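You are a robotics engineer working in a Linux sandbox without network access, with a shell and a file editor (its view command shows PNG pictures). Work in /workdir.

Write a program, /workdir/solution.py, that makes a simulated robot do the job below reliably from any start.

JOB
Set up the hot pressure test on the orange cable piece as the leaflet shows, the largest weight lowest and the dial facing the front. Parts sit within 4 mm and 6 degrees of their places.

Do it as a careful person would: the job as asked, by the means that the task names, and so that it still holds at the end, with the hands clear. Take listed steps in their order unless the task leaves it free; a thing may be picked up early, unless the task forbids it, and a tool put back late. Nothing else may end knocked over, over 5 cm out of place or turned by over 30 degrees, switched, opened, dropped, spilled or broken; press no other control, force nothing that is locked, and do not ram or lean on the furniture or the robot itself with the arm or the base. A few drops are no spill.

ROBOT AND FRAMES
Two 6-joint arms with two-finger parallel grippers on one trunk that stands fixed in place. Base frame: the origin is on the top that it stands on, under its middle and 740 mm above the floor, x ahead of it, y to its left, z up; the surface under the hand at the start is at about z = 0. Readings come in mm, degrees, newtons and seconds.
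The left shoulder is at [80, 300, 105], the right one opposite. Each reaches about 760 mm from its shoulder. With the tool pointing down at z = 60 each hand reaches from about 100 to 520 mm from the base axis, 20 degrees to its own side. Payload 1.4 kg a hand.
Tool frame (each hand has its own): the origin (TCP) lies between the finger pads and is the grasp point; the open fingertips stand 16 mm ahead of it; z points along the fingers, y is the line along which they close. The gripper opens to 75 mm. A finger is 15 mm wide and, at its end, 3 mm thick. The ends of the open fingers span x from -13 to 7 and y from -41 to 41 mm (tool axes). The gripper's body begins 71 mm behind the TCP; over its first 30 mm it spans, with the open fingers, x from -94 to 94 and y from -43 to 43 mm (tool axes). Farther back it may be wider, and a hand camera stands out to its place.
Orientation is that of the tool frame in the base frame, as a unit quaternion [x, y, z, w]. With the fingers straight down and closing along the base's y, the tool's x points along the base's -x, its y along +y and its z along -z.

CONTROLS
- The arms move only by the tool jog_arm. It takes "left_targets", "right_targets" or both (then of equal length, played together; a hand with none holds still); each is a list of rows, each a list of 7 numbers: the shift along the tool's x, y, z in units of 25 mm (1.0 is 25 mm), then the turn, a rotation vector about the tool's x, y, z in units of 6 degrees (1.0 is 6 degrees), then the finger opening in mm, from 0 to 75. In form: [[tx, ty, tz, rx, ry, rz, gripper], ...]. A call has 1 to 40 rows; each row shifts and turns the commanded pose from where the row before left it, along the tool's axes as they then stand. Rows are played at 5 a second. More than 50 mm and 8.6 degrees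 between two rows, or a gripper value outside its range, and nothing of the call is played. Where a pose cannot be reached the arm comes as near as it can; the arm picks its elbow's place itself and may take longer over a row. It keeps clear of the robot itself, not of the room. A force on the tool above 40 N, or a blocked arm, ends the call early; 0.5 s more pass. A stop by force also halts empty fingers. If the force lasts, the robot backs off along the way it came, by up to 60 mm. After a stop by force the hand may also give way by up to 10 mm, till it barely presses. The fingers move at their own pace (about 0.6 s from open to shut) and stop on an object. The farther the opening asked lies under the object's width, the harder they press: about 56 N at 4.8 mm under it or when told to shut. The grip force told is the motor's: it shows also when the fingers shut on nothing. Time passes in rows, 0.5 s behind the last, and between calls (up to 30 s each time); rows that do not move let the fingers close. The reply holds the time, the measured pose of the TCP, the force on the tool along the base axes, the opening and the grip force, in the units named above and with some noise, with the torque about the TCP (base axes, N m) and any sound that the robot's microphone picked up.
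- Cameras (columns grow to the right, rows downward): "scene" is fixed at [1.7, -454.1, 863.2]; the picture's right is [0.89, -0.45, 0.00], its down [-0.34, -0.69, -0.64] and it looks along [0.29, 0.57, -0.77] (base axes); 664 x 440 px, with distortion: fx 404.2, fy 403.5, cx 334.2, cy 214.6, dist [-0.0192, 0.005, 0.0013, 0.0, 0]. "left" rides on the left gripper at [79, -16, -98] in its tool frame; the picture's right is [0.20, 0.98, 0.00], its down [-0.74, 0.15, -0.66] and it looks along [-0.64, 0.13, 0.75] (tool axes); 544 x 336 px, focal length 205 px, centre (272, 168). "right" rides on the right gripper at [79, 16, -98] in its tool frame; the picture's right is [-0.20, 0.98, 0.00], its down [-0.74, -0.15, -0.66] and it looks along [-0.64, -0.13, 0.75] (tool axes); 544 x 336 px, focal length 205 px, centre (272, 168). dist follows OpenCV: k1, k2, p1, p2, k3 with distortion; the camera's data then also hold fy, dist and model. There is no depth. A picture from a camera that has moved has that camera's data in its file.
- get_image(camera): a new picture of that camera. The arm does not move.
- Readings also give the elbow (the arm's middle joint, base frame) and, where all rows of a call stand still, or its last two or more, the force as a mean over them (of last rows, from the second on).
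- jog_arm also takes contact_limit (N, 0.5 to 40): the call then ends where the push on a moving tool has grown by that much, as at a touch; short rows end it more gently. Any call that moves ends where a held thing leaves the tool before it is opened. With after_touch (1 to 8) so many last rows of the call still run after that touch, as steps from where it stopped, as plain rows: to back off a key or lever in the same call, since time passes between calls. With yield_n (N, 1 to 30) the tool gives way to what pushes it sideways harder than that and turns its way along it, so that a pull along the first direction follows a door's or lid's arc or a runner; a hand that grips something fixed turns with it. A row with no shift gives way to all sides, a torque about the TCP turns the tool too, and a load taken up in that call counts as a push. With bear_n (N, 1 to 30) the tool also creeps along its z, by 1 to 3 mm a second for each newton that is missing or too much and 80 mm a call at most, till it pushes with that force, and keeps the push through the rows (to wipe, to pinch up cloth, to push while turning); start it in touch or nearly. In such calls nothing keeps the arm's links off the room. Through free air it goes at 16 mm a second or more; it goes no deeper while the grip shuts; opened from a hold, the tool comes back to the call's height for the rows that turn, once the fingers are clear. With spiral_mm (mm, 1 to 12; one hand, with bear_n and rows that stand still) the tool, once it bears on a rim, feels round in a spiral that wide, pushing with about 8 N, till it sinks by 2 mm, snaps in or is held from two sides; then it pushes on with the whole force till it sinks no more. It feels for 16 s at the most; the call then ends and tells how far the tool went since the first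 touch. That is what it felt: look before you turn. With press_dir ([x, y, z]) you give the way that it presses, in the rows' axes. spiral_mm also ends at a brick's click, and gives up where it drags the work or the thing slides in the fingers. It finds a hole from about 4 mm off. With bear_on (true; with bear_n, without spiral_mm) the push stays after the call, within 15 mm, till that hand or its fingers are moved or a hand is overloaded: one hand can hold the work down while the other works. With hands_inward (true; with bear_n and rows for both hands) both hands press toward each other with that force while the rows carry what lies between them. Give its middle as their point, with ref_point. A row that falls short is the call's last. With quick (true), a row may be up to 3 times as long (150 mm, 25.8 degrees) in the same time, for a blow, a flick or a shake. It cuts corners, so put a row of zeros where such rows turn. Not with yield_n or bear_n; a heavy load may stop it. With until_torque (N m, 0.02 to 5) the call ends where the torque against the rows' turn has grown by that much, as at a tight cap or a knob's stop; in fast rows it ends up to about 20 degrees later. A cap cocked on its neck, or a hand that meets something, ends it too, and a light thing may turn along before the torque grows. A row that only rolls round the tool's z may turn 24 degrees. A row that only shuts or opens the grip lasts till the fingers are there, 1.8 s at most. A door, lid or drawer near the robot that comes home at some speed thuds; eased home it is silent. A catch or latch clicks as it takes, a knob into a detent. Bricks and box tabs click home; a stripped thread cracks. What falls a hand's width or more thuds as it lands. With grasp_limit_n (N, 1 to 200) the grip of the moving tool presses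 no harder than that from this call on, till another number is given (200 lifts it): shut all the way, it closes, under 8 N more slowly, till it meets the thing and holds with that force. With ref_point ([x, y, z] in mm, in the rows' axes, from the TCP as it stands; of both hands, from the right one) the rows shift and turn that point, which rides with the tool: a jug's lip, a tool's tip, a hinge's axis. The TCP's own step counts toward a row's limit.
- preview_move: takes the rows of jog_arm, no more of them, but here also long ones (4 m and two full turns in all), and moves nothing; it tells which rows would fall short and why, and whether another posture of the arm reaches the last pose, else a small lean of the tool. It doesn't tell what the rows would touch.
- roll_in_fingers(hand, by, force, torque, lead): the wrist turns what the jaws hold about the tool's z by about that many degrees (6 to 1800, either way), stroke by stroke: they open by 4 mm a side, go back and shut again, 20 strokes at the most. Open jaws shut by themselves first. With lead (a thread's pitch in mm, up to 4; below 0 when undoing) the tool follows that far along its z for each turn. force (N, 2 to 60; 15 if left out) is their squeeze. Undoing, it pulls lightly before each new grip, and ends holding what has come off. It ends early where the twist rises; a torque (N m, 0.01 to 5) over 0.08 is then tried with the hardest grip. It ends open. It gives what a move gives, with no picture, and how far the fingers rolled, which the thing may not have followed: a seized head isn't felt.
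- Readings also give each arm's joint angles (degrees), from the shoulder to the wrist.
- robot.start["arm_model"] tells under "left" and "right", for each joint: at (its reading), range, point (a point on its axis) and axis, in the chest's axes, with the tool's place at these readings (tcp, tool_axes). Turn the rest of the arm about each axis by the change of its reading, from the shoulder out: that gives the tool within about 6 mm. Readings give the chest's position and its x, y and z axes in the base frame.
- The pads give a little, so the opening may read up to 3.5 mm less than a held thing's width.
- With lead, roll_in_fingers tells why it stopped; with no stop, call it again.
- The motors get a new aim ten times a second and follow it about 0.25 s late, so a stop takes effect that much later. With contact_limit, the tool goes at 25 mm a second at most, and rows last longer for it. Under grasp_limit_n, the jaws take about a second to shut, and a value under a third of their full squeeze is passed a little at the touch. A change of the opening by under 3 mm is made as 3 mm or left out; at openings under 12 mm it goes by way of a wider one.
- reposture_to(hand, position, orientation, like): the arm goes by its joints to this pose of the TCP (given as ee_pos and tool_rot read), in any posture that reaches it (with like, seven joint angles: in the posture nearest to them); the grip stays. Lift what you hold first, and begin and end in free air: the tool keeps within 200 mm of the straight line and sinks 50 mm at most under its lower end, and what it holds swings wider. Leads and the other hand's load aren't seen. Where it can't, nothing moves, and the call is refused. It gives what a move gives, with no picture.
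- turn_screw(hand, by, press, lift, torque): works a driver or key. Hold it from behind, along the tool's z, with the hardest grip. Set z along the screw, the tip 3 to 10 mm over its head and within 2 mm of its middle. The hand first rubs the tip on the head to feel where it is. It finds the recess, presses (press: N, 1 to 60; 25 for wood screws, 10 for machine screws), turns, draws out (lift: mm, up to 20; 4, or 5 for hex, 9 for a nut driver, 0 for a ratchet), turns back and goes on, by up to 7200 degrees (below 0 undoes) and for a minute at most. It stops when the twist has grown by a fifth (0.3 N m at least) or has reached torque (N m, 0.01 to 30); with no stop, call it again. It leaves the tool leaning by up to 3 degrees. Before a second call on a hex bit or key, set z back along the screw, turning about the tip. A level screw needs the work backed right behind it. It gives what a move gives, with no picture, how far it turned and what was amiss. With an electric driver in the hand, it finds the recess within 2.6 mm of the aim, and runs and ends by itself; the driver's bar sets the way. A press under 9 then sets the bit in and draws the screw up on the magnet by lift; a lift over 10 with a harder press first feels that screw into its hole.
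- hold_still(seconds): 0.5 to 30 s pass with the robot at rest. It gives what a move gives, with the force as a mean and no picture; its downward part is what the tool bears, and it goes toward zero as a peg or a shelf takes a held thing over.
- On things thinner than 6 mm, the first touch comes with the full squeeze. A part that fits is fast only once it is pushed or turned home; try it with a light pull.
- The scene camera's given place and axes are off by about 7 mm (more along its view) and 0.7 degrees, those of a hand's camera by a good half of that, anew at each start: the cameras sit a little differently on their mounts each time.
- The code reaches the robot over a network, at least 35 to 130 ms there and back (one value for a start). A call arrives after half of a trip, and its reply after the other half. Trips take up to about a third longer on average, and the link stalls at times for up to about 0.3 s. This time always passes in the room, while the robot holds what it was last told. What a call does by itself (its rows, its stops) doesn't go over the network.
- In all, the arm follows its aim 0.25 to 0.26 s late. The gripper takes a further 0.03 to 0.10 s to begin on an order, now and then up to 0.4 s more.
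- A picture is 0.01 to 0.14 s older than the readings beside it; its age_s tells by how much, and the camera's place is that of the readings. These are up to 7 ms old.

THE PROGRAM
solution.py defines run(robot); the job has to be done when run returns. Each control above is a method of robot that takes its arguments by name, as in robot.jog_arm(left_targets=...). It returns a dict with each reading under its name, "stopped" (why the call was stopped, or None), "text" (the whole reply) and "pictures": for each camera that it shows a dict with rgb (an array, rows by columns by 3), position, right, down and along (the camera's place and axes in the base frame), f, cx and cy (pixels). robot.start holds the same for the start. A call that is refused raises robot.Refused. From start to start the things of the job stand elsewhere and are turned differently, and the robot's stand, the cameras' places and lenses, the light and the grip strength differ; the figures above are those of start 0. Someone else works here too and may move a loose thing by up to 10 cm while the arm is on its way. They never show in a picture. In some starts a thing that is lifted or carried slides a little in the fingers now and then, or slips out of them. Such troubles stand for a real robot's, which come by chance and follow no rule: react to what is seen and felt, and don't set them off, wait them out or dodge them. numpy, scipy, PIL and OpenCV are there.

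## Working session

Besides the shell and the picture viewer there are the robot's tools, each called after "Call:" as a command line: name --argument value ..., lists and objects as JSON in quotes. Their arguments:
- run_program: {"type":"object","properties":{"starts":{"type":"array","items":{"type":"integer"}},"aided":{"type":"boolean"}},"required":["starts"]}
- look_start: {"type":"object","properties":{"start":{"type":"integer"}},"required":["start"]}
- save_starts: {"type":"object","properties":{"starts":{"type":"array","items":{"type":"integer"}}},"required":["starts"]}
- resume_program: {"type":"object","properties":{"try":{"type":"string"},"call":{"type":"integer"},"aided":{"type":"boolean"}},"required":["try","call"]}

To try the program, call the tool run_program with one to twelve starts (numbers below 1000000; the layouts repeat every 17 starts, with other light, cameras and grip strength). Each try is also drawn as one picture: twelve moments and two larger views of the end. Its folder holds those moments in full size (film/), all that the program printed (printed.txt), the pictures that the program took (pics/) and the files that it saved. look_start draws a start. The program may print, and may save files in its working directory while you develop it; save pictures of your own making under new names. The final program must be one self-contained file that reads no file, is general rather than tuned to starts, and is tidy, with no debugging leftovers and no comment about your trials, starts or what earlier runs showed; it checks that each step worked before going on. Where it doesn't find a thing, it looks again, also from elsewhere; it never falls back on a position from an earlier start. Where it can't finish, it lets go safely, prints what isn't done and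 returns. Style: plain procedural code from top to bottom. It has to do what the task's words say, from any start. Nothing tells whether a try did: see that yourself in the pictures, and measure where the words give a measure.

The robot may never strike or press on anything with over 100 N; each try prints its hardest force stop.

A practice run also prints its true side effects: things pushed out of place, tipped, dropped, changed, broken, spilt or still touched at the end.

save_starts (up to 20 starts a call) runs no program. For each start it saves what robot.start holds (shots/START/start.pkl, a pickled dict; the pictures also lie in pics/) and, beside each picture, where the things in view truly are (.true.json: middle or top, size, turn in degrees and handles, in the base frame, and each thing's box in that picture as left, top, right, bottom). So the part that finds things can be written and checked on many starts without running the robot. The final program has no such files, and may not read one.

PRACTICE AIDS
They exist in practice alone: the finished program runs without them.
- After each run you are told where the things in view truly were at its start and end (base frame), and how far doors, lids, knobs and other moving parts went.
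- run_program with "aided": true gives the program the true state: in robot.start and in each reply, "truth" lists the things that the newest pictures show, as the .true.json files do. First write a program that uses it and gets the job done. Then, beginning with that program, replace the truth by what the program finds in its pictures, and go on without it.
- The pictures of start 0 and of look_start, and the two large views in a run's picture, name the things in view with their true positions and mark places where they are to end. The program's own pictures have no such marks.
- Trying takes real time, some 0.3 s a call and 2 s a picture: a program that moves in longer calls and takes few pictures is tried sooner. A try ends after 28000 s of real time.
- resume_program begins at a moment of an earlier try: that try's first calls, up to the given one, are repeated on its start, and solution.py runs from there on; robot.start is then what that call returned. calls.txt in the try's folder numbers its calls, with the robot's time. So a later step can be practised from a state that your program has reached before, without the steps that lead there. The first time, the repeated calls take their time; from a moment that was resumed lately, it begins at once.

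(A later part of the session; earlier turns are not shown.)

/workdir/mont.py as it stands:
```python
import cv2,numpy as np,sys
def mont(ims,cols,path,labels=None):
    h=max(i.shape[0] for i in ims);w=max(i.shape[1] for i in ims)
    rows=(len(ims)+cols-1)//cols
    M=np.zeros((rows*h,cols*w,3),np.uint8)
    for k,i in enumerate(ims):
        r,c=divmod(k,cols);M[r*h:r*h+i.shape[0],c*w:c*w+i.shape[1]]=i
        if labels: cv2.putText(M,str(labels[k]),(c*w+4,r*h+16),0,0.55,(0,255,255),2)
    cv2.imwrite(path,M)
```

View /workdir/v/sc0.png

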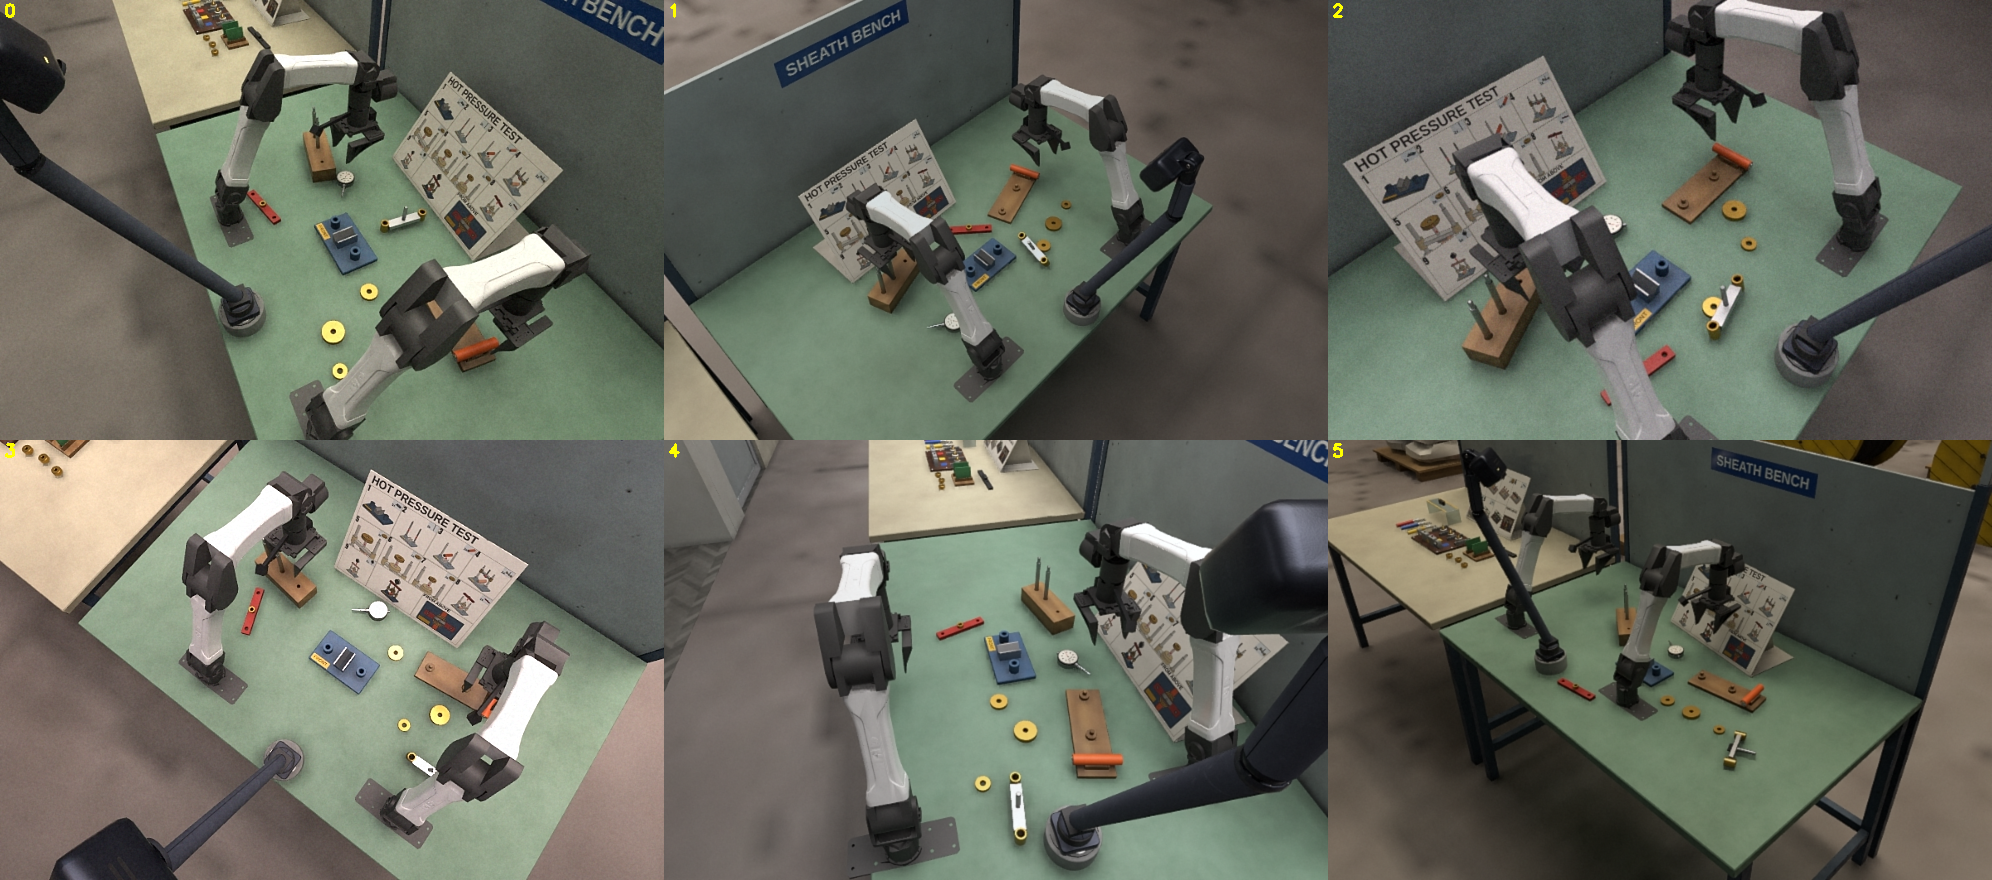

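View /workdir/v/sc1.png

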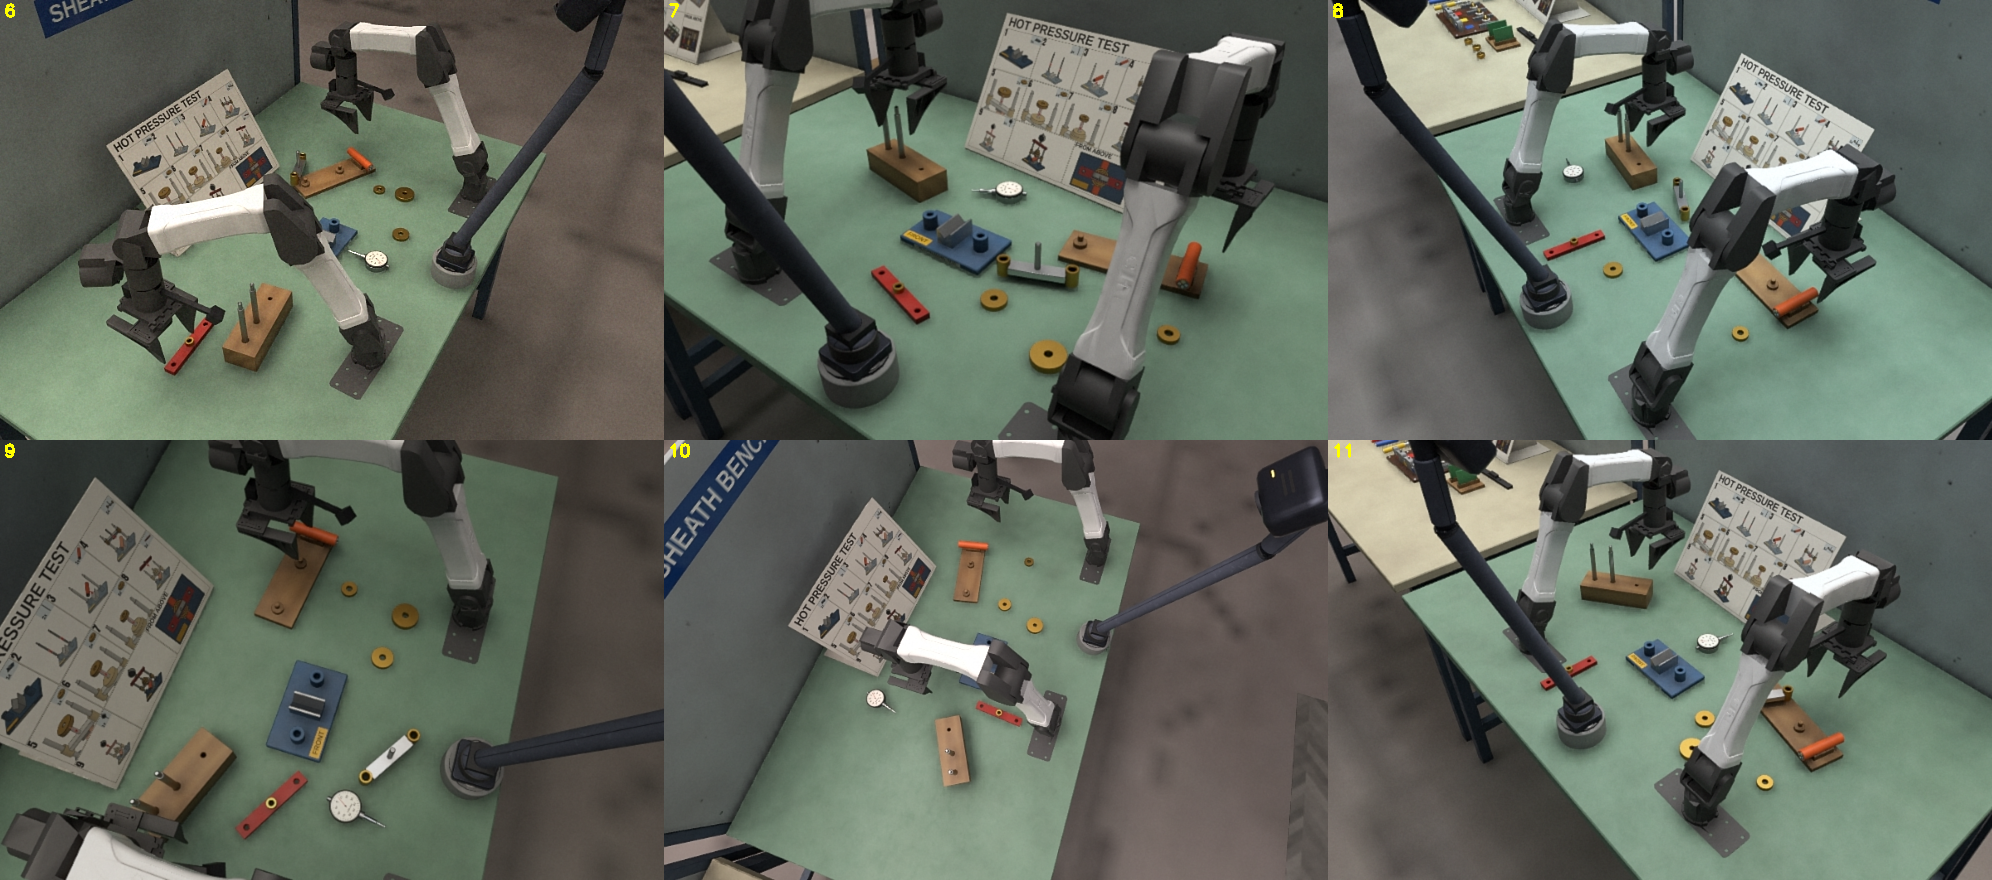

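View /workdir/v/sc2.png

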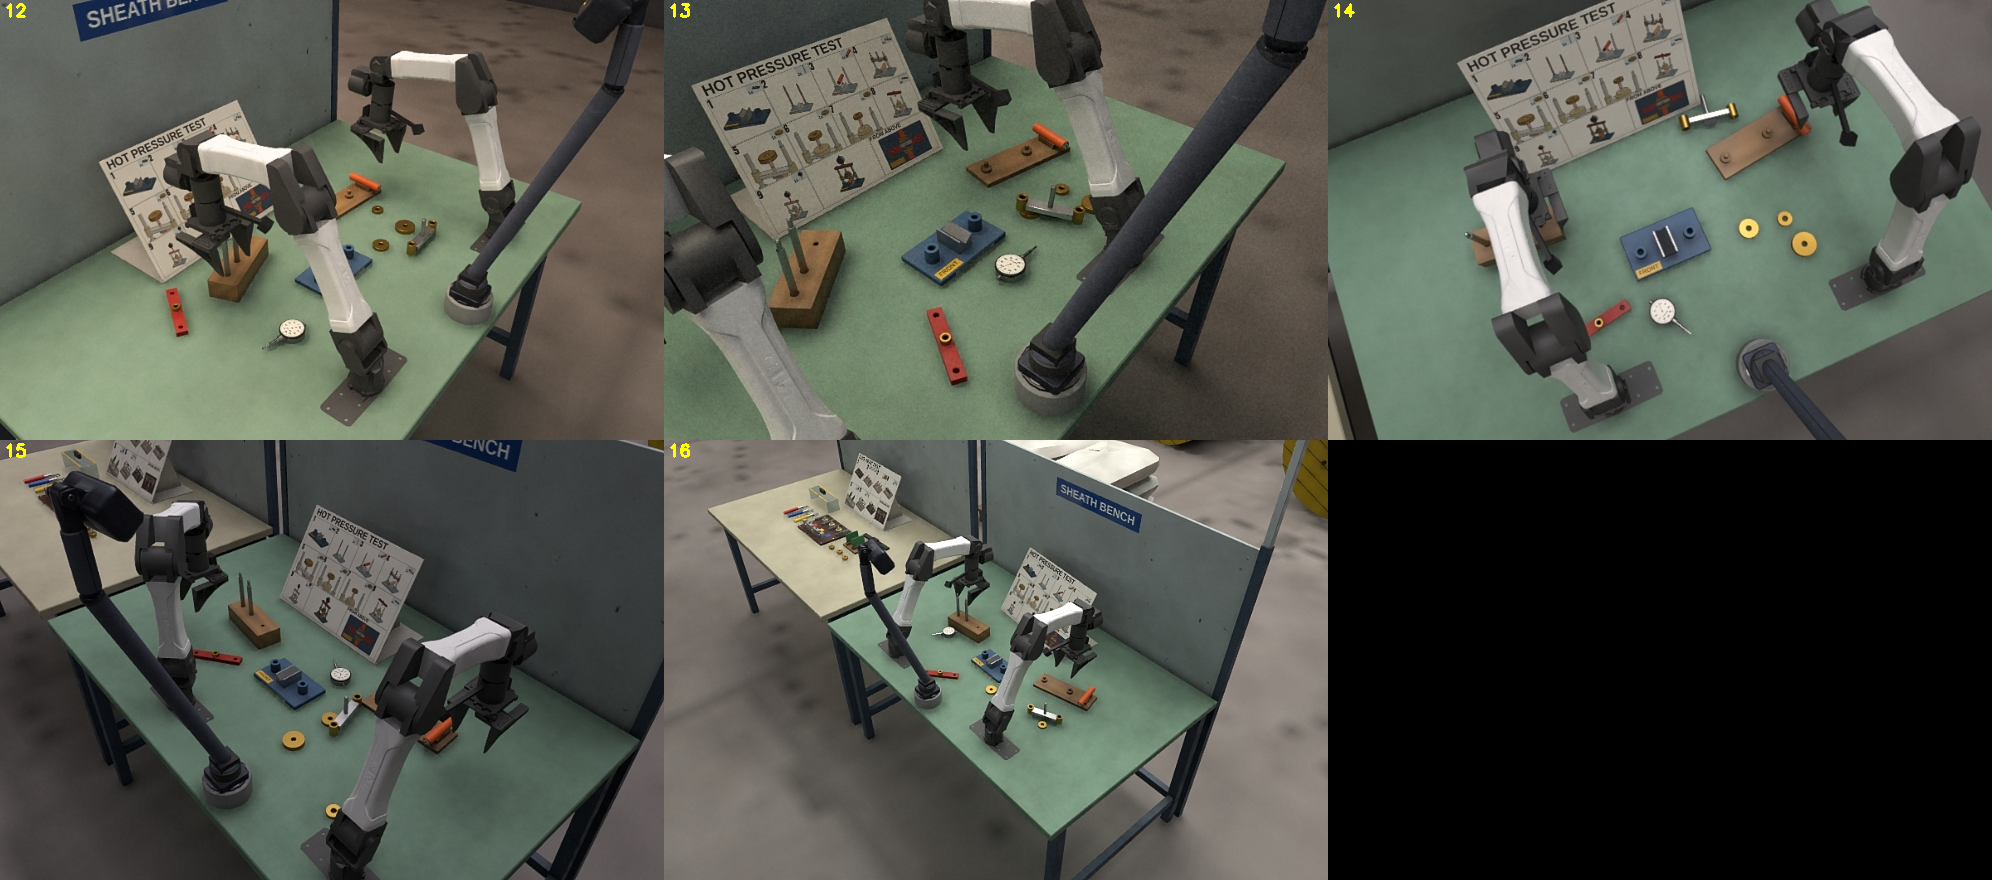

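```bash
cd /workdir; cat > lib0.py <<'E'
import numpy as np, cv2, pickle, time
from scipy.spatial.transform import Rotation as Rot
from scipy.optimize import least_squares
np.set_printoptions(precision=2,suppress=True,linewidth=160)
def rv(v): return Rot.from_rotvec(v).as_matrix()
def Rz(d): return rv([0,0,np.radians(d)])
def Ry(d): return rv([0,np.radians(d),0])
def Rx(d): return rv([np.radians(d),0,0])
DOWN=np.diag([-1.,1,-1])
def pose(r,h): return np.array(r[h+'_ee_pos'],float),Rot.from_quat(r[h+'_tool_rot']).as_matrix()
def fk(M,q):
    R=np.eye(3);t=np.zeros(3)
    for i in range(7):
        if i==2: continue
        a=np.array(M['axis'][i]);a=a/np.linalg.norm(a);p=np.array(M['point'][i])
        Ri=rv(a*np.radians(q[i]-M['at'][i]))
        t=t+R@(p-Ri@p);R=R@Ri
    return R@np.array(M['tcp'])+t+[0,0,105],R@np.array(M['tool_axes']).T
LOG=[]
def keep(tag,r):
    LOG.append((tag,r))
def dump():
    pickle.dump(LOG,open('log.pkl','wb'))
E
cat lib0.py > solution.py; cat >> solution.py <<'E'
def run(robot):
    s=robot.start; keep('start',s)
    print([m for m in dir(robot) if not m.startswith('__')])
    def go(h,p,R,tag,pic=True):
        try:
            r=robot.reposture_to(hand=h,position=[float(x) for x in p],orientation=[float(x) for x in Rot.from_matrix(R).as_quat()])
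        except robot.Refused as e:
            print('refused',tag,e);return
        p1,R1=pose(r,h)
        print(tag,r['time_s'],np.array(p),p1-p,np.degrees(Rot.from_matrix(R1@R.T).as_rotvec()),r[h+'_joint angles'],r['stopped'], fk(s['arm_model'][h],r[h+'_joint angles'])[0]-p1)
        if pic:
            r=robot.get_image(camera=h);keep(tag,r)
        return r
    r=go('left',[350,280,300],DOWN,'up'); print(r['text']); print(r.keys())
    go('right',[350,-300,300],DOWN,'upr')
    for y in (130,10):
      for z,x in ((260,530),(180,490),(110,455)):
        go('left',[x,y,z],Ry(-55)@DOWN,'leaf')
      go('left',[400,y,260],Ry(-55)@DOWN,'leaf')
    go('left',[300,300,300],DOWN,'up',False)
    for y in (-110,):
      for z,x in ((260,530),(180,490),(110,455)):
        go('right',[x,y,z],Ry(-55)@DOWN,'leaf')
    r=robot.jog_arm(right_targets=[[0,0,-1,0,0,0,75]]*3); print(r['text'],r.keys(),r['pictures'].keys())
    dump()
E
```

```text
(no output)
```

Call:
run_program --starts '[3]' --aided true

```text
start 3: the program crashed; ended at 0 s after 1 calls; force stops 0; side effects: none; picture: runs/003_start3/film.png
truly, at the start (base frame, mm): guide rod middle [408.0, 367.0, 83.0], turned -99.0 degrees; guide rod middle [400.0, 317.0, 83.0], turned -99.0 degrees; cable test piece middle [442.0, -343.0, 31.0], turned 6.0 degrees; load yoke middle [199.0, -310.0, 37.0], turned -89.0 degrees; large ring weight middle [333.0, -258.0, 6.0], turned -80.0 degrees; medium ring weight middle [404.0, -69.0, 5.0], turned -153.0 degrees; small ring weight middle [256.0, -198.0, 4.0], turned -99.0 degrees; gauge bridge middle [265.0, 325.0, 11.0], turned 22.0 degrees; dent gauge middle [463.0, 57.0, 10.0], turned 34.0 degrees; drilled plywood holder middle [398.0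, 308.0, 24.0], turned -99.0 degrees; plywood yoke rest middle [433.0, -256.0, 17.0], turned -84.0 degrees; pressure rig base middle [300.0, 30.0, 22.0], turned -90.0 degrees; leaflet middle [610.0, 13.0, 133.0], turned -89.0 degrees
truly, at the end (base frame, mm): guide rod middle [408.0, 367.0, 83.0], turned -99.0 degrees; guide rod middle [400.0, 317.0, 83.0], turned -99.0 degrees; cable test piece middle [442.0, -343.0, 31.0], turned 6.0 degrees; load yoke middle [199.0, -310.0, 37.0], turned -89.0 degrees; large ring weight middle [333.0, -258.0, 6.0], turned -80.0 degrees; medium ring weight middle [404.0, -69.0, 5.0], turned -153.0 degrees; small ring weight middle [256.0, -198.0, 4.0], turned -99.0 degrees; gauge bridge middle [265.0, 325.0, 11.0], turned 22.0 degrees; dent gauge middle [463.0, 57.0, 10.0], turned 34.0 degrees; drilled plywood holder middle [398.0, 308.0, 24.0], turned -99.0 degrees; plywood yoke rest middle [433.0, -256.0, 17.0], turned -84.0 degrees; pressure rig base middle [300.0, 30.0, 22.0], turned -90.0 degrees; leaflet middle [610.0, 13.0, 133.0], turned -89.0 degrees
['Refused', '_answer', '_n', 'start']
refused up it found no way there; nothing moved
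Traceback (most recent call last):
  File "solution.py", line 37, in run
    r=go('left',[350,280,300],DOWN,'up'); print(r['text']); print(r.keys())
                                                ~^^^^^^^^
TypeError: 'NoneType' object is not subscriptable
```

```bash
cd /workdir; cat > t1.py <<'E'
from lib0 import *
s=pickle.load(open('shots/3/start.pkl','rb'))
for h in ('left','right'):
    M=s['arm_model'][h]
    # zero-pose geometry
    q=np.array([0,0,0,90,0,90,0.])
    R=np.eye(3);t=np.zeros(3)
    for i in range(7):
        if i==2: continue
        a=np.array(M['axis'][i]);a=a/np.linalg.norm(a);p=np.array(M['point'][i])
        print(i,R@p+t+[0,0,105],R@a)
        Ri=rv(a*np.radians(q[i]-M['at'][i]))
        t=t+R@(p-Ri@p);R=R@Ri
    print(fk(M,q))
for i in range(17):
    s=pickle.load(open(f'shots/{i}/start.pkl','rb'))
    print(i,s['left_ee_pos'],s['right_ee_pos'],s['left_tool_rot'],s['chest position'],s['arm_model']['left']['point'][0],s['arm_model']['right']['point'][0],s['pictures']['left']['f'],s['pictures']['left'].get('dist'),s['pictures']['scene'].get('model'),s['pictures']['scene'].get('dist'))
E
python3 t1.py
```

```text
0 [ 60.  300.   64.1] [ 0.  0. -1.]
1 [ 80. 300. 105.] [-0.  1.  0.]
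3 [ 79.94 299.97 369.03] [-0.  1. -0.]
4 [324.97 299.95 429.1 ] [-0.  1. -0.]
5 [398.97 300.04 468.56] [-0. -0.  1.]
6 [434.28 300.06 429.11] [-1. -0. -0.]
(array([565.37, 299.98, 385.1 ]), array([[ 0., -0.,  1.],
       [ 0.,  1.,  0.],
       [-1.,  0.,  0.]]))
0 [  60.  -300.    64.1] [0. 0. 1.]
1 [  80.   -299.94  105.  ] [0. 1. 0.]
3 [  79.98 -299.97  369.04] [0. 1. 0.]
4 [ 324.95 -299.97  429.  ] [ 0.  1. -0.]
5 [ 398.97 -300.04  468.5 ] [-0. -0. -1.]
6 [ 434.18 -300.04  428.98] [ 1. -0. -0.]
(array([ 565.25, -300.03,  385.01]), array([[-0.,  0.,  1.],
       [ 0.,  1., -0.],
       [-1.,  0., -0.]]))
0 [397.4, 295.7, 114.8] [398.4, -296.3, 120.3] [-0.001, 1.0, -0.004, -0.007] [0.1, 0.1, 104.9] [60.0, 300.0, -40.9] [60.0, -300.0, -40.9] 205.1 None radial [-0.02  0.01  0.    0.    0.  ]
1 [398.3, 295.8, 114.2] [397.2, -296.3, 120.7] [0.001, 1.0, -0.004, -0.005] [0.1, 0.0, 105.1] [60.0, 300.0, -40.9] [60.0, -300.0, -40.9] 205.1 None radial [-0.02  0.01  0.    0.    0.  ]
2 [387.2, 220.9, 125.3] [397.8, -296.0, 120.9] [0.001, 1.0, -0.001, -0.008] [0.1, -0.1, 104.9] [60.0, 300.0, -40.9] [60.0, -300.0, -40.9] 205.1 None radial [-0.02  0.01  0.    0.    0.  ]
3 [398.9, 296.7, 113.1] [398.3, -296.3, 119.9] [-0.003, 1.0, -0.003, -0.006] [0.1, -0.1, 104.9] [60.0, 300.0, -40.9] [60.0, -300.0, -40.9] 205.1 None radial [-0.02  0.01  0.    0.    0.  ]
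4 [397.9, 296.4, 119.0] [385.6, -221.3, 122.9] [-0.001, 1.0, -0.003, -0.005] [0.1, 0.0, 105.2] [60.0, 300.0, -40.9] [60.0, -300.0, -40.9] 205.1 None radial [-0.02  0.01  0.    0.    0.  ]
5 [396.1, 295.8, 116.4] [396.0, -295.9, 122.3] [-0.001, 1.0, -0.003, -0.01] [-0.0, 0.0, 105.0] [60.0, 300.0, -40.9] [60.0, -300.0, -40.9] 205.1 None radial [-0.02  0.01  0.    0.    0.  ]
6 [338.4, 523.8, 115.7] [397.4, -295.9, 120.6] [-0.004, 1.0, 0.005, 0.004] [-0.1, 0.1, 104.9] [60.0, 300.0, -40.9] [60.0, -300.0, -40.9] 205.1 None radial [-0.02  0.01  0.    0.    0.  ]
7 [395.9, 295.8, 135.9] [397.9, -296.2, 120.2] [-0.001, 1.0, -0.004, -0.011] [0.0, -0.0, 104.6] [60.0, 300.0, -40.9] [60.0, -300.0, -40.9] 205.1 None radial [-0.02  0.01  0.    0.    0.  ]
8 [395.5, 301.4, 114.8] [396.7, -295.8, 120.7] [-0.001, 1.0, 0.003, -0.011] [-0.2, -0.1, 105.1] [60.0, 300.0, -40.9] [60.0, -300.0, -40.9] 205.1 None radial [-0.02  0.01  0.    0.    0.  ]
9 [396.5, 295.6, 115.4] [397.6, -296.6, 120.5] [-0.001, 1.0, -0.004, -0.008] [0.0, -0.0, 104.9] [60.0, 300.0, -40.9] [60.0, -300.0, -40.9] 205.1 None radial [-0.02  0.01  0.    0.    0.  ]
10 [396.9, 296.2, 115.6] [397.8, -296.7, 120.9] [-0.001, 1.0, -0.002, -0.008] [0.0, -0.0, 104.9] [60.0, 300.0, -40.9] [60.0, -300.0, -40.9] 205.1 None radial [-0.02  0.01  0.    0.    0.  ]
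11 [396.4, 295.5, 115.0] [397.6, -296.3, 120.4] [-0.002, 1.0, -0.004, -0.009] [-0.0, 0.2, 105.1] [60.0, 300.0, -40.9] [60.0, -300.0, -40.9] 205.1 None radial [-0.02  0.01  0.    0.    0.  ]
12 [397.9, 295.9, 124.6] [399.6, -296.1, 126.5] [-0.001, 1.0, -0.004, -0.005] [0.1, -0.0, 104.8] [60.0, 300.0, -40.9] [60.0, -300.0, -40.9] 205.1 None radial [-0.02  0.01  0.    0.    0.  ]
13 [397.5, 296.8, 108.3] [398.0, -296.1, 120.3] [-0.003, 1.0, -0.002, -0.006] [-0.1, 0.1, 105.0] [60.0, 300.0, -40.9] [60.0, -300.0, -40.9] 205.1 None radial [-0.02  0.01  0.    0.    0.  ]
14 [396.1, 296.4, 116.2] [396.0, -295.9, 122.0] [-0.001, 1.0, -0.003, -0.011] [-0.0, 0.1, 105.1] [60.0, 300.0, -40.9] [60.0, -300.0, -40.9] 205.1 None radial [-0.02  0.01  0.    0.    0.  ]
15 [221.8, 510.0, 123.6] [397.0, -296.4, 126.4] [-0.001, 1.0, 0.003, -0.003] [-0.0, -0.1, 104.8] [60.0, 300.0, -40.9] [60.0, -300.0, -40.9] 205.1 None radial [-0.02  0.01  0.    0.    0.  ]
16 [397.6, 296.6, 114.5] [397.1, -295.9, 120.6] [0.004, 1.0, -0.002, -0.008] [0.1, -0.1, 105.0] [60.0, 300.0, -40.9] [60.0, -300.0, -40.9] 205.1 None radial [-0.02  0.01  0.    0.    0.  ]
```

```bash
cd /workdir; cat >> lib0.py <<'E'
R0=np.array([[0,0,1.],[0,1,0],[-1,0,0]])
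SIDE={'left':1,'right':-1}
LO=np.array([-148,-88,2,-88,-88,-118.]);HI=np.array([148,118,175,88,88,118.])
def joints(r,h):
    a=r[h+'_joint angles'];s=SIDE[h]
    return np.array([-s*a[0],a[1],a[3],a[4],s*(a[5]-90),-s*a[6]])
def chain(h,q):
    A=Rz(q[0]);o=np.array([60,300.*SIDE[h],0])
    sh=o+A@[20,0,105];B=A@Ry(q[1]);el=sh+B@[0,0,264]
    C=B@Ry(q[2]-90);wr=el+C@[245,0,60];D=C@Ry(q[3]);w=wr+D@[74,0,0]
    R=D@Rz(q[4])@Rx(q[5])@R0
    return w+R@[44,0,166.3],R,(sh,el,wr,w)
def ik(h,p,R):
    w=np.asarray(p)-R@[44,0,166.3]-[60,300*SIDE[h],0]
    psi=np.degrees(np.arctan2(w[1],w[0]));L=Rz(-psi)@R;z=L[:,2]
    phi=np.degrees(np.arcsin(np.clip(z[1],-1,1)));th=np.degrees(np.arctan2(-z[2],z[0]))
    X=(Ry(th)@Rz(phi)).T@L@R0.T;rho=np.degrees(np.arctan2(X[2,1],X[1,1]))
    a=np.hypot(w[0],w[1])-20-74*np.cos(np.radians(th));b=w[2]-105+74*np.sin(np.radians(th))
    l1,l2=264,np.hypot(245,60);d=np.hypot(a,b);c=(d*d-l1*l1-l2*l2)/(2*l1*l2)
    if abs(c)>1: return None
    e=np.arccos(c);q2=np.degrees(np.arctan2(a,b)-np.arctan2(l2*np.sin(e),l1+l2*np.cos(e)))
    q4=np.degrees(e+np.arctan2(60,245))
    return np.array([psi,q2,q4,th+90-q2-q4,phi,rho])
def margin(h,p,R):
    q=ik(h,p,R)
    return -99 if q is None else min((q-LO).min(),(HI-q).min())
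E
cat > t2.py <<'E'
from lib0 import *
s=pickle.load(open('shots/15/start.pkl','rb'))
for h in ('left','right'):
    p,R=pose(s,h);q=joints(s,h);print(q,ik(h,p,R),chain(h,q)[0]-p)
for tilt in (-20,0,10,20,30,45,60,90):
    print('tilt',tilt)
    for r in range(50,750,50):
        zs=[z for z in range(0,600,5) if margin('left',[60+r,300,z],Ry(-tilt)@DOWN)>1]
        print('  ',r,(zs[0],zs[-1]) if zs else None,end='')
    print()
E
python3 t2.py
```

```text
[ 45.3   4.8 100.   75.2   0.4  45.2] [ 45.32   4.75 100.02  75.22   0.49  45.2 ] [ 0.38 -0.08 -0.18]
[ 0.4 25.9 72.6 82.8  0.3  0.6] [ 0.36 25.85 72.66 82.75  0.35  0.59] [ 0.04  0.08 -0.02]
tilt -20
   50 (0, 95)   100 (0, 110)   150 (0, 115)   200 (0, 110)   250 (0, 95)   300 (0, 65)   350 (0, 20)   400 None   450 None   500 None   550 None   600 None   650 None   700 None
tilt 0
   50 (0, 110)   100 (0, 140)   150 (0, 165)   200 (0, 170)   250 (0, 170)   300 (0, 160)   350 (0, 140)   400 (0, 105)   450 (0, 45)   500 None   550 None   600 None   650 None   700 None
tilt 10
   50 (0, 115)   100 (0, 160)   150 (0, 190)   200 (0, 205)   250 (0, 210)   300 (0, 210)   350 (0, 195)   400 (0, 170)   450 (0, 125)   500 (0, 45)   550 None   600 None   650 None   700 None
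tilt 20
   50 (0, 125)   100 (0, 185)   150 (0, 220)   200 (0, 245)   250 (0, 255)   300 (0, 255)   350 (0, 245)   400 (0, 225)   450 (0, 190)   500 (0, 135)   550 (0, 25)   600 None   650 None   700 None
tilt 30
   50 (30, 140)   100 (0, 215)   150 (0, 260)   200 (0, 285)   250 (0, 300)   300 (0, 300)   350 (0, 295)   400 (0, 280)   450 (0, 250)   500 (0, 200)   550 (0, 130)   600 (0, 10)   650 None   700 None
tilt 45
   50 None   100 (65, 280)   150 (0, 325)   200 (0, 355)   250 (0, 370)   300 (0, 375)   350 (0, 370)   400 (0, 355)   450 (0, 330)   500 (0, 290)   550 (0, 240)   600 (0, 170)   650 (0, 60)   700 None
tilt 60
   50 None   100 None   150 (105, 405)   200 (40, 430)   250 (25, 445)   300 (0, 445)   350 (0, 440)   400 (0, 425)   450 (0, 400)   500 (0, 370)   550 (0, 330)   600 (0, 280)   650 (0, 210)   700 (0, 95)
tilt 90
   50 None   100 None   150 None   200 (225, 570)   250 (150, 575)   300 (145, 575)   350 (85, 565)   400 (75, 555)   450 (60, 540)   500 (25, 515)   550 (0, 485)   600 (0, 445)   650 (0, 395)   700 (0, 330)
```

```bash
cd /workdir; cat > lib1.py <<'E'
class Arm: pass
CMD={};GRIP={'left':75,'right':75}
def rows_to(h,poses,grip=None):
    rows=[];p,R=CMD[h]
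    for p1,R1 in poses:
        rows.append([*(R.T@(p1-p)/25),*(np.degrees(Rot.from_matrix(R.T@R1).as_rotvec())/6),GRIP[h] if grip is None else grip]);p,R=p1,R1
    return [[float(x) for x in r] for r in rows]
def line(h,p1,R1,step=30,turn=7):
    p,R=CMD[h];p1=np.array(p1,float);w=Rot.from_matrix(R.T@R1).as_rotvec()
    n=int(max(np.linalg.norm(p1-p)/step,np.degrees(np.linalg.norm(w))/turn))+1
    return [(p+(p1-p)*k/n,R@rv(w*k/n)) for k in range(1,n+1)]
def play(robot,h,poses,grip=None,**kw):
    for i in range(0,len(poses),40):
        part=poses[i:i+40]
        r=robot.jog_arm(**{h+'_targets':rows_to(h,part,grip)},**kw)
        CMD[h]=part[-1]
        if r['stopped']: print('STOP',r['text']);CMD[h]=pose(r,h);break
    if grip is not None: GRIP[h]=grip
    return r
E
cat lib0.py lib1.py > solution.py; cat >> solution.py <<'E'
def run(robot):
    s=robot.start; keep('start',s)
    for h in SIDE: CMD[h]=pose(s,h)
    def go(h,p,R,tag,pic=True):
        r=play(robot,h,line(h,p,R))
        p1,R1=pose(r,h)
        print(tag,r['time_s'],np.array(p),p1-p,np.degrees(Rot.from_matrix(R1@R.T).as_rotvec()),joints(r,h)-ik(h,p,R),joints(r,h),r[h+'_wrist_force'],list(r['pictures']))
        if pic:
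            r=robot.get_image(camera=h);keep(tag,r)
        return r
    r=go('left',[400,200,140],DOWN,'up'); print(r['text']); print(r.keys())
    go('left',[400,150,240],Ry(-40)@DOWN,'up')
    for y in (140,20):
      for z,x in ((270,530),(190,490),(120,455)):
        go('left',[x,y,z],Rz(-10 if y<100 else 0)@Ry(-55)@DOWN,'leaf')
      go('left',[400,y,260],Ry(-55)@DOWN,'leaf')
    go('left',[300,300,300],Ry(-45)@DOWN,'up',False)
    go('right',[400,-200,260],Ry(-45)@DOWN,'up',False)
    for y in (-110,):
      for z,x in ((270,530),(190,490),(120,455)):
        go('right',[x,y,z],Ry(-55)@DOWN,'leaf')
    r=robot.jog_arm(right_targets=[[0,0,-1,0,0,0,75]]*3); print(r['text'],r.keys(),r['pictures'].keys())
    dump()
E
```

```text
(no output)
```

Call:
run_program --starts '[3]' --aided true

```text
start 3: the program ran to its end; ended at 27 s after 29 calls; force stops 0; side effects: none; picture: runs/004_start3/film.png
truly, at the start (base frame, mm): guide rod middle [408.0, 367.0, 83.0], turned -99.0 degrees; guide rod middle [400.0, 317.0, 83.0], turned -99.0 degrees; cable test piece middle [442.0, -343.0, 31.0], turned 6.0 degrees; load yoke middle [199.0, -310.0, 37.0], turned -89.0 degrees; large ring weight middle [333.0, -258.0, 6.0], turned -80.0 degrees; medium ring weight middle [404.0, -69.0, 5.0], turned -153.0 degrees; small ring weight middle [256.0, -198.0, 4.0], turned -99.0 degrees; gauge bridge middle [265.0, 325.0, 11.0], turned 22.0 degrees; dent gauge middle [463.0, 57.0, 10.0], turned 34.0 degrees; drilled plywood holder middle [398.0, 308.0, 24.0], turned -99.0 degrees; plywood yoke rest middle [433.0, -256.0, 17.0], turned -84.0 degrees; pressure rig base middle [300.0, 30.0, 22.0], turned -90.0 degrees; leaflet middle [610.0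, 13.0, 133.0], turned -89.0 degrees
truly, at the end (base frame, mm): guide rod middle [407.0, 281.0, 83.0], turned -98.0 degrees; guide rod middle [399.0, 232.0, 83.0], turned -98.0 degrees; cable test piece middle [442.0, -343.0, 31.0], turned 6.0 degrees; load yoke middle [199.0, -310.0, 37.0], turned -89.0 degrees; large ring weight middle [333.0, -258.0, 6.0], turned -80.0 degrees; gauge bridge middle [265.0, 325.0, 11.0], turned 22.0 degrees; dent gauge middle [463.0, 57.0, 10.0], turned 34.0 degrees; plywood yoke rest middle [433.0, -256.0, 17.0], turned -84.0 degrees; pressure rig base middle [300.0, 30.0, 22.0], turned -90.0 degrees; leaflet middle [610.0, 13.0, 133.0], turned -89.0 degrees; drilled plywood holder middle [398.0, 221.0, 24.0], turned -98.0 degrees
[-6.2, 4.8, -5.2] []
leaf 13.1 [490  20 190] [ 1.4  2.  -4.4] [ 0.46  0.95 -0.42] [ 0.51  0.53 -0.4   0.65 -0.89  0.41] [-38.6  19.   82.1  28.4  22.6 -17.3] [3.5, -3.0, 2.1] []
leaf 14.4 [455  20 120] [ 2.2  1.3 -5. ] [ 0.45  0.85 -0.41] [ 0.48  0.77 -0.39  0.35 -0.82  0.49] [-41.9  15.1 103.3  12.   25.2 -19.5] [3.4, -2.0, 1.0] []
leaf 16.3 [400  20 260] [-0.3  0.8  1.3] [-0.35 -0.03 -0.31] [ 0.12 -0.57  0.59 -0.5  -0.35  0.34] [-50.6  11.2  73.4  52.8  39.  -34.7] [-1.4, 3.3, -2.3] []
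up 19.2 [300 300 300] [ 0.2  2.1 -1.7] [-0.02  0.08 -0.26] [ 0.9  -0.06  0.41 -0.25 -0.8   0.8 ] [  0.9 -25.9  91.1  69.9  -0.8   0.8] [-1.2, -0.9, -3.1] []
up 21.3 [ 400 -200  260] [ 0.4 -1.  -1.1] [0.02 0.44 0.26] [-0.43  0.3  -0.15  0.18  0.54 -0.38] [ 21.1  -6.5  88.1  55.8 -14.5  15.2] [3.3, 0.7, 3.2] []
leaf 23.1 [ 530 -110  270] [-2.3 -1.7  1.9] [0.2  0.23 0.11] [-0.19 -0.58  0.2   0.39  0.43  0.01] [ 27.7  20.5  60.5  47.4 -22.1  16.9] [-4.0, -3.2, -4.0] []
leaf 24.4 [ 490 -110  190] [ 1.2 -0.7 -2.4] [-0.52  0.74  0.25] [-0.28  0.61 -0.7   0.71  0.38 -0.46] [ 30.5   9.7  93.4  26.7 -24.4  18.4] [4.8, 1.8, 2.9] []
leaf 25.7 [ 455 -110  120] [ 0.2  0.1 -1.5] [-0.47  0.74  0.4 ] [-0.08  0.52 -0.74  0.91  0.4  -0.29] [ 33.7   5.4 114.   11.4 -26.7  20.7] [3.6, 2.0, 1.7] []
time_s: 27.0
left_ee_pos: [299.9, 302.8, 298.9]
left_tool_rot: [0.001, 0.924, 0.0, 0.382]
left_wrist_force: [-0.2, -0.8, -0.9]
left_torque: [0.01, -0.02, 0.01]
left_finger_gap: 75.0
left_gripper_force: 0.1
left_joint angles: [-1.1, -25.9, 0.0, 91.0, 70.0, 89.2, -0.8]
left_elbow: [-34.9, 298.0, 342.0]
right_ee_pos: [397.1, -109.6, 164.7]
right_tool_rot: [-0.003, 0.887, 0.002, 0.462]
right_wrist_force: [1.1, -0.3, -0.1]
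right_torque: [0.04, -0.04, 0.06]
right_finger_gap: 75.0
right_gripper_force: 0.0
right_joint angles: [40.0, -6.7, 0.0, 115.3, 23.6, 121.4, 25.4]
right_elbow: [51.9, -307.0, 367.2]
right joints allow a turn about the tool's z of: [90.0, -150.0]
chest position: [0.1, -0.1, 104.9]
chest axes: [[1.0, 0.0, 0.0], [0.0, 1.0, 0.0], [0.0, 0.0, 1.0]] dict_keys(['stopped', 'text', 'time_s', 'left_ee_pos', 'left_tool_rot', 'left_wrist_force', 'left_torque', 'left_finger_gap', 'left_gripper_force', 'left_joint angles', 'left_elbow', 'right_ee_pos', 'right_tool_rot', 'right_wrist_force', 'right_torque', 'right_finger_gap', 'right_gripper_force', 'right_joint angles', 'right_elbow', "right joints allow a turn about the tool's z of", 'chest position', 'chest axes', 'truth', 'pictures']) dict_keys([])
```

```bash
cd /workdir; ls runs/004_start3 runs/004_start3/*/; cat runs/004_start3/printed.txt | head -40; head -30 runs/004_start3/calls.txt; python3 -c "
from mont import *
import pickle
L=pickle.load(open('runs/004_start3/log.pkl','rb'))
ims=[]
for t,r in L[1:]:
    for c,p in r['pictures'].items(): ims.append(p['rgb'][::-1,::-1,::-1])
mont(ims,4,'v/a.png',range(len(ims)))
"
```

```text
runs/004_start3:
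calls.txt
film
film.png
log.pkl
pics
printed.txt
solution.py

runs/004_start3/film/:
00_0s.png
01_0s.png
02_5s.png
03_5s.png
04_12s.png
05_12s.png
06_19s.png
07_19s.png
08_24s.png
09_24s.png
10_27s.png
11_27s.png

runs/004_start3/pics/:
000_left.json
000_left.png
000_right.json
000_right.png
000_scene.json
000_scene.png
002_left.json
002_left.png
004_left.json
004_left.png
007_left.json
007_left.png
009_left.json
009_left.png
011_left.json
011_left.png
013_left.json
013_left.png
016_left.json
016_left.png
018_left.json
018_left.png
020_left.json
020_left.png
022_left.json
022_left.png
027_right.json
027_right.png
030_right.json
030_right.png
032_right.json
032_right.png
up 1.4 [400 200 140] [1.  4.1 2.2] [ 0.34 -0.8  -0.23] [ 0.4  -0.54  0.19 -0.25  0.6   0.5 ] [-14.2  28.6  64.6  86.2   0.6 -14.1] [-6.2, 3.3, -4.2] []
taken
dict_keys(['stopped', 'text', 'taken', 'truth', 'pictures'])
up 3.5 [400 150 240] [-0.2  1.1 -1.1] [ 0.15  0.59 -0.07] [ 0.24  0.32 -0.33  0.6  -0.26  0.1 ] [-29.1   1.5  82.2  60.7  18.1 -23.2] [1.8, -1.8, 2.0] []
leaf 5.2 [530 140 270] [-4.2 -1.4  1.1] [-0.51  0.23 -0.26] [-0.18 -0.79  0.68  0.14 -0.38 -0.46] [-24.2  16.5  66.4  44.6  19.1 -14.8] [-4.3, 1.6, -2.5] []
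leaf 6.6 [490 140 190] [ 0.3  0.  -1.5] [ 0.11  0.74 -0.2 ] [ 0.14  0.56 -0.76  0.93 -0.45  0.05] [-26.5   6.3  97.4  25.1  21.1 -16. ] [3.3, -1.9, 1.8] []
leaf 7.9 [455 140 120] [ 1.3  0.6 -3.1] [ 0.37  0.84 -0.46] [ 0.29  0.73 -0.58  0.55 -0.61  0.41] [-29.1   2.1 118.2   9.2  23.1 -17.5] [2.7, -1.4, 0.3] []
leaf 9.8 [400 140 260] [ 2.2 -0.8 -6. ] [ 0.37  0.84 -0.46] [ 0.34  0.63  0.39 -0.43 -0.68  0.44] [-34.6  -7.7  95.6  43.2  27.3 -21.4] [2.2, -0.3, -1.1] []
leaf 11.8 [530  20 270] [0.6 2.1 3. ] [-0.4  -0.46  0.5 ] [ 0.16 -0.41  0.31 -0.29  0.17 -0.26] [-35.7  33.1  41.7  52.7  21.1 -15.8] [-6.2, 4.8, -5.2] []
leaf 13.1 [490  20 190] [ 1.4  2.  -4.4] [ 0.46  0.95 -0.42] [ 0.51  0.53 -0.4   0.65 -0.89  0.41] [-38.6  19.   82.1  28.4  22.6 -17.3] [3.5, -3.0, 2.1] []
leaf 14.4 [455  20 120] [ 2.2  1.3 -5. ] [ 0.45  0.85 -0.41] [ 0.48  0.77 -0.39  0.35 -0.82  0.49] [-41.9  15.1 103.3  12.   25.2 -19.5] [3.4, -2.0, 1.0] []
leaf 16.3 [400  20 260] [-0.3  0.8  1.3] [-0.35 -0.03 -0.31] [ 0.12 -0.57  0.59 -0.5  -0.35  0.34] [-50.6  11.2  73.4  52.8  39.  -34.7] [-1.4, 3.3, -2.3] []
up 19.2 [300 300 300] [ 0.2  2.1 -1.7] [-0.02  0.08 -0.26] [ 0.9  -0.06  0.41 -0.25 -0.8   0.8 ] [  0.9 -25.9  91.1  69.9  -0.8   0.8] [-1.2, -0.9, -3.1] []
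up 21.3 [ 400 -200  260] [ 0.4 -1.  -1.1] [0.02 0.44 0.26] [-0.43  0.3  -0.15  0.18  0.54 -0.38] [ 21.1  -6.5  88.1  55.8 -14.5  15.2] [3.3, 0.7, 3.2] []
leaf 23.1 [ 530 -110  270] [-2.3 -1.7  1.9] [0.2  0.23 0.11] [-0.19 -0.58  0.2   0.39  0.43  0.01] [ 27.7  20.5  60.5  47.4 -22.1  16.9] [-4.0, -3.2, -4.0] []
leaf 24.4 [ 490 -110  190] [ 1.2 -0.7 -2.4] [-0.52  0.74  0.25] [-0.28  0.61 -0.7   0.71  0.38 -0.46] [ 30.5   9.7  93.4  26.7 -24.4  18.4] [4.8, 1.8, 2.9] []
leaf 25.7 [ 455 -110  120] [ 0.2  0.1 -1.5] [-0.47  0.74  0.4 ] [-0.08  0.52 -0.74  0.91  0.4  -0.29] [ 33.7   5.4 114.   11.4 -26.7  20.7] [3.6, 2.0, 1.7] []
time_s: 27.0
left_ee_pos: [299.9, 302.8, 298.9]
left_tool_rot: [0.001, 0.924, 0.0, 0.382]
left_wrist_force: [-0.2, -0.8, -0.9]
left_torque: [0.01, -0.02, 0.01]
left_finger_gap: 75.0
left_gripper_force: 0.1
left_joint angles: [-1.1, -25.9, 0.0, 91.0, 70.0, 89.2, -0.8]
left_elbow: [-34.9, 298.0, 342.0]
right_ee_pos: [397.1, -109.6, 164.7]
right_tool_rot: [-0.003, 0.887, 0.002, 0.462]
right_wrist_force: [1.1, -0.3, -0.1]
right_torque: [0.04, -0.04, 0.06]
right_finger_gap: 75.0
right_gripper_force: 0.0
right_joint angles: [40.0, -6.7, 0.0, 115.3, 23.6, 121.4, 25.4]
right_elbow: [51.9, -307.0, 367.2]
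right joints allow a turn about the tool's z of: [90.0, -150.0]
chest position: [0.1, -0.1, 104.9]
chest axes: [[1.0, 0.0, 0.0], [0.0, 1.0, 0.0], [0.0, 0.0, 1.0]] dict_keys(['stopped', 'text', 'time_s', 'left_ee_pos', 'left_tool_rot', 'left_wrist_force', 'left_torque', 'left_finger_gap', 'left_gripper_force', 'left_joint angles', 'left_elbow', 'right_ee_pos', 'right_tool_rot', 'right_wrist_force', 'right_torque', 'right_finger_gap', 'right_gripper_force', 'right_joint angles', 'right_elbow', "right joints allow a turn about the tool's z of", 'chest position', 'chest axes', 'truth', 'pictures']) dict_keys([])
1 1.4 s jog_arm
2 1.6 s get_image
3 3.5 s jog_arm
4 3.6 s get_image
5 5.2 s jog_arm
6 5.3 s get_image
7 6.6 s jog_arm
8 6.7 s get_image
9 7.9 s jog_arm
10 8.0 s get_image
11 9.8 s jog_arm
12 9.9 s get_image
13 11.8 s jog_arm
14 11.9 s get_image
15 13.1 s jog_arm
16 13.2 s get_image
17 14.4 s jog_arm
18 14.5 s get_image
19 16.3 s jog_arm
20 16.4 s get_image
21 19.2 s jog_arm
22 21.3 s jog_arm
23 23.1 s jog_arm
24 23.2 s get_image
25 24.4 s jog_arm
26 24.5 s get_image
27 25.7 s jog_arm
28 25.8 s get_image
29 27.0 s jog_arm
```

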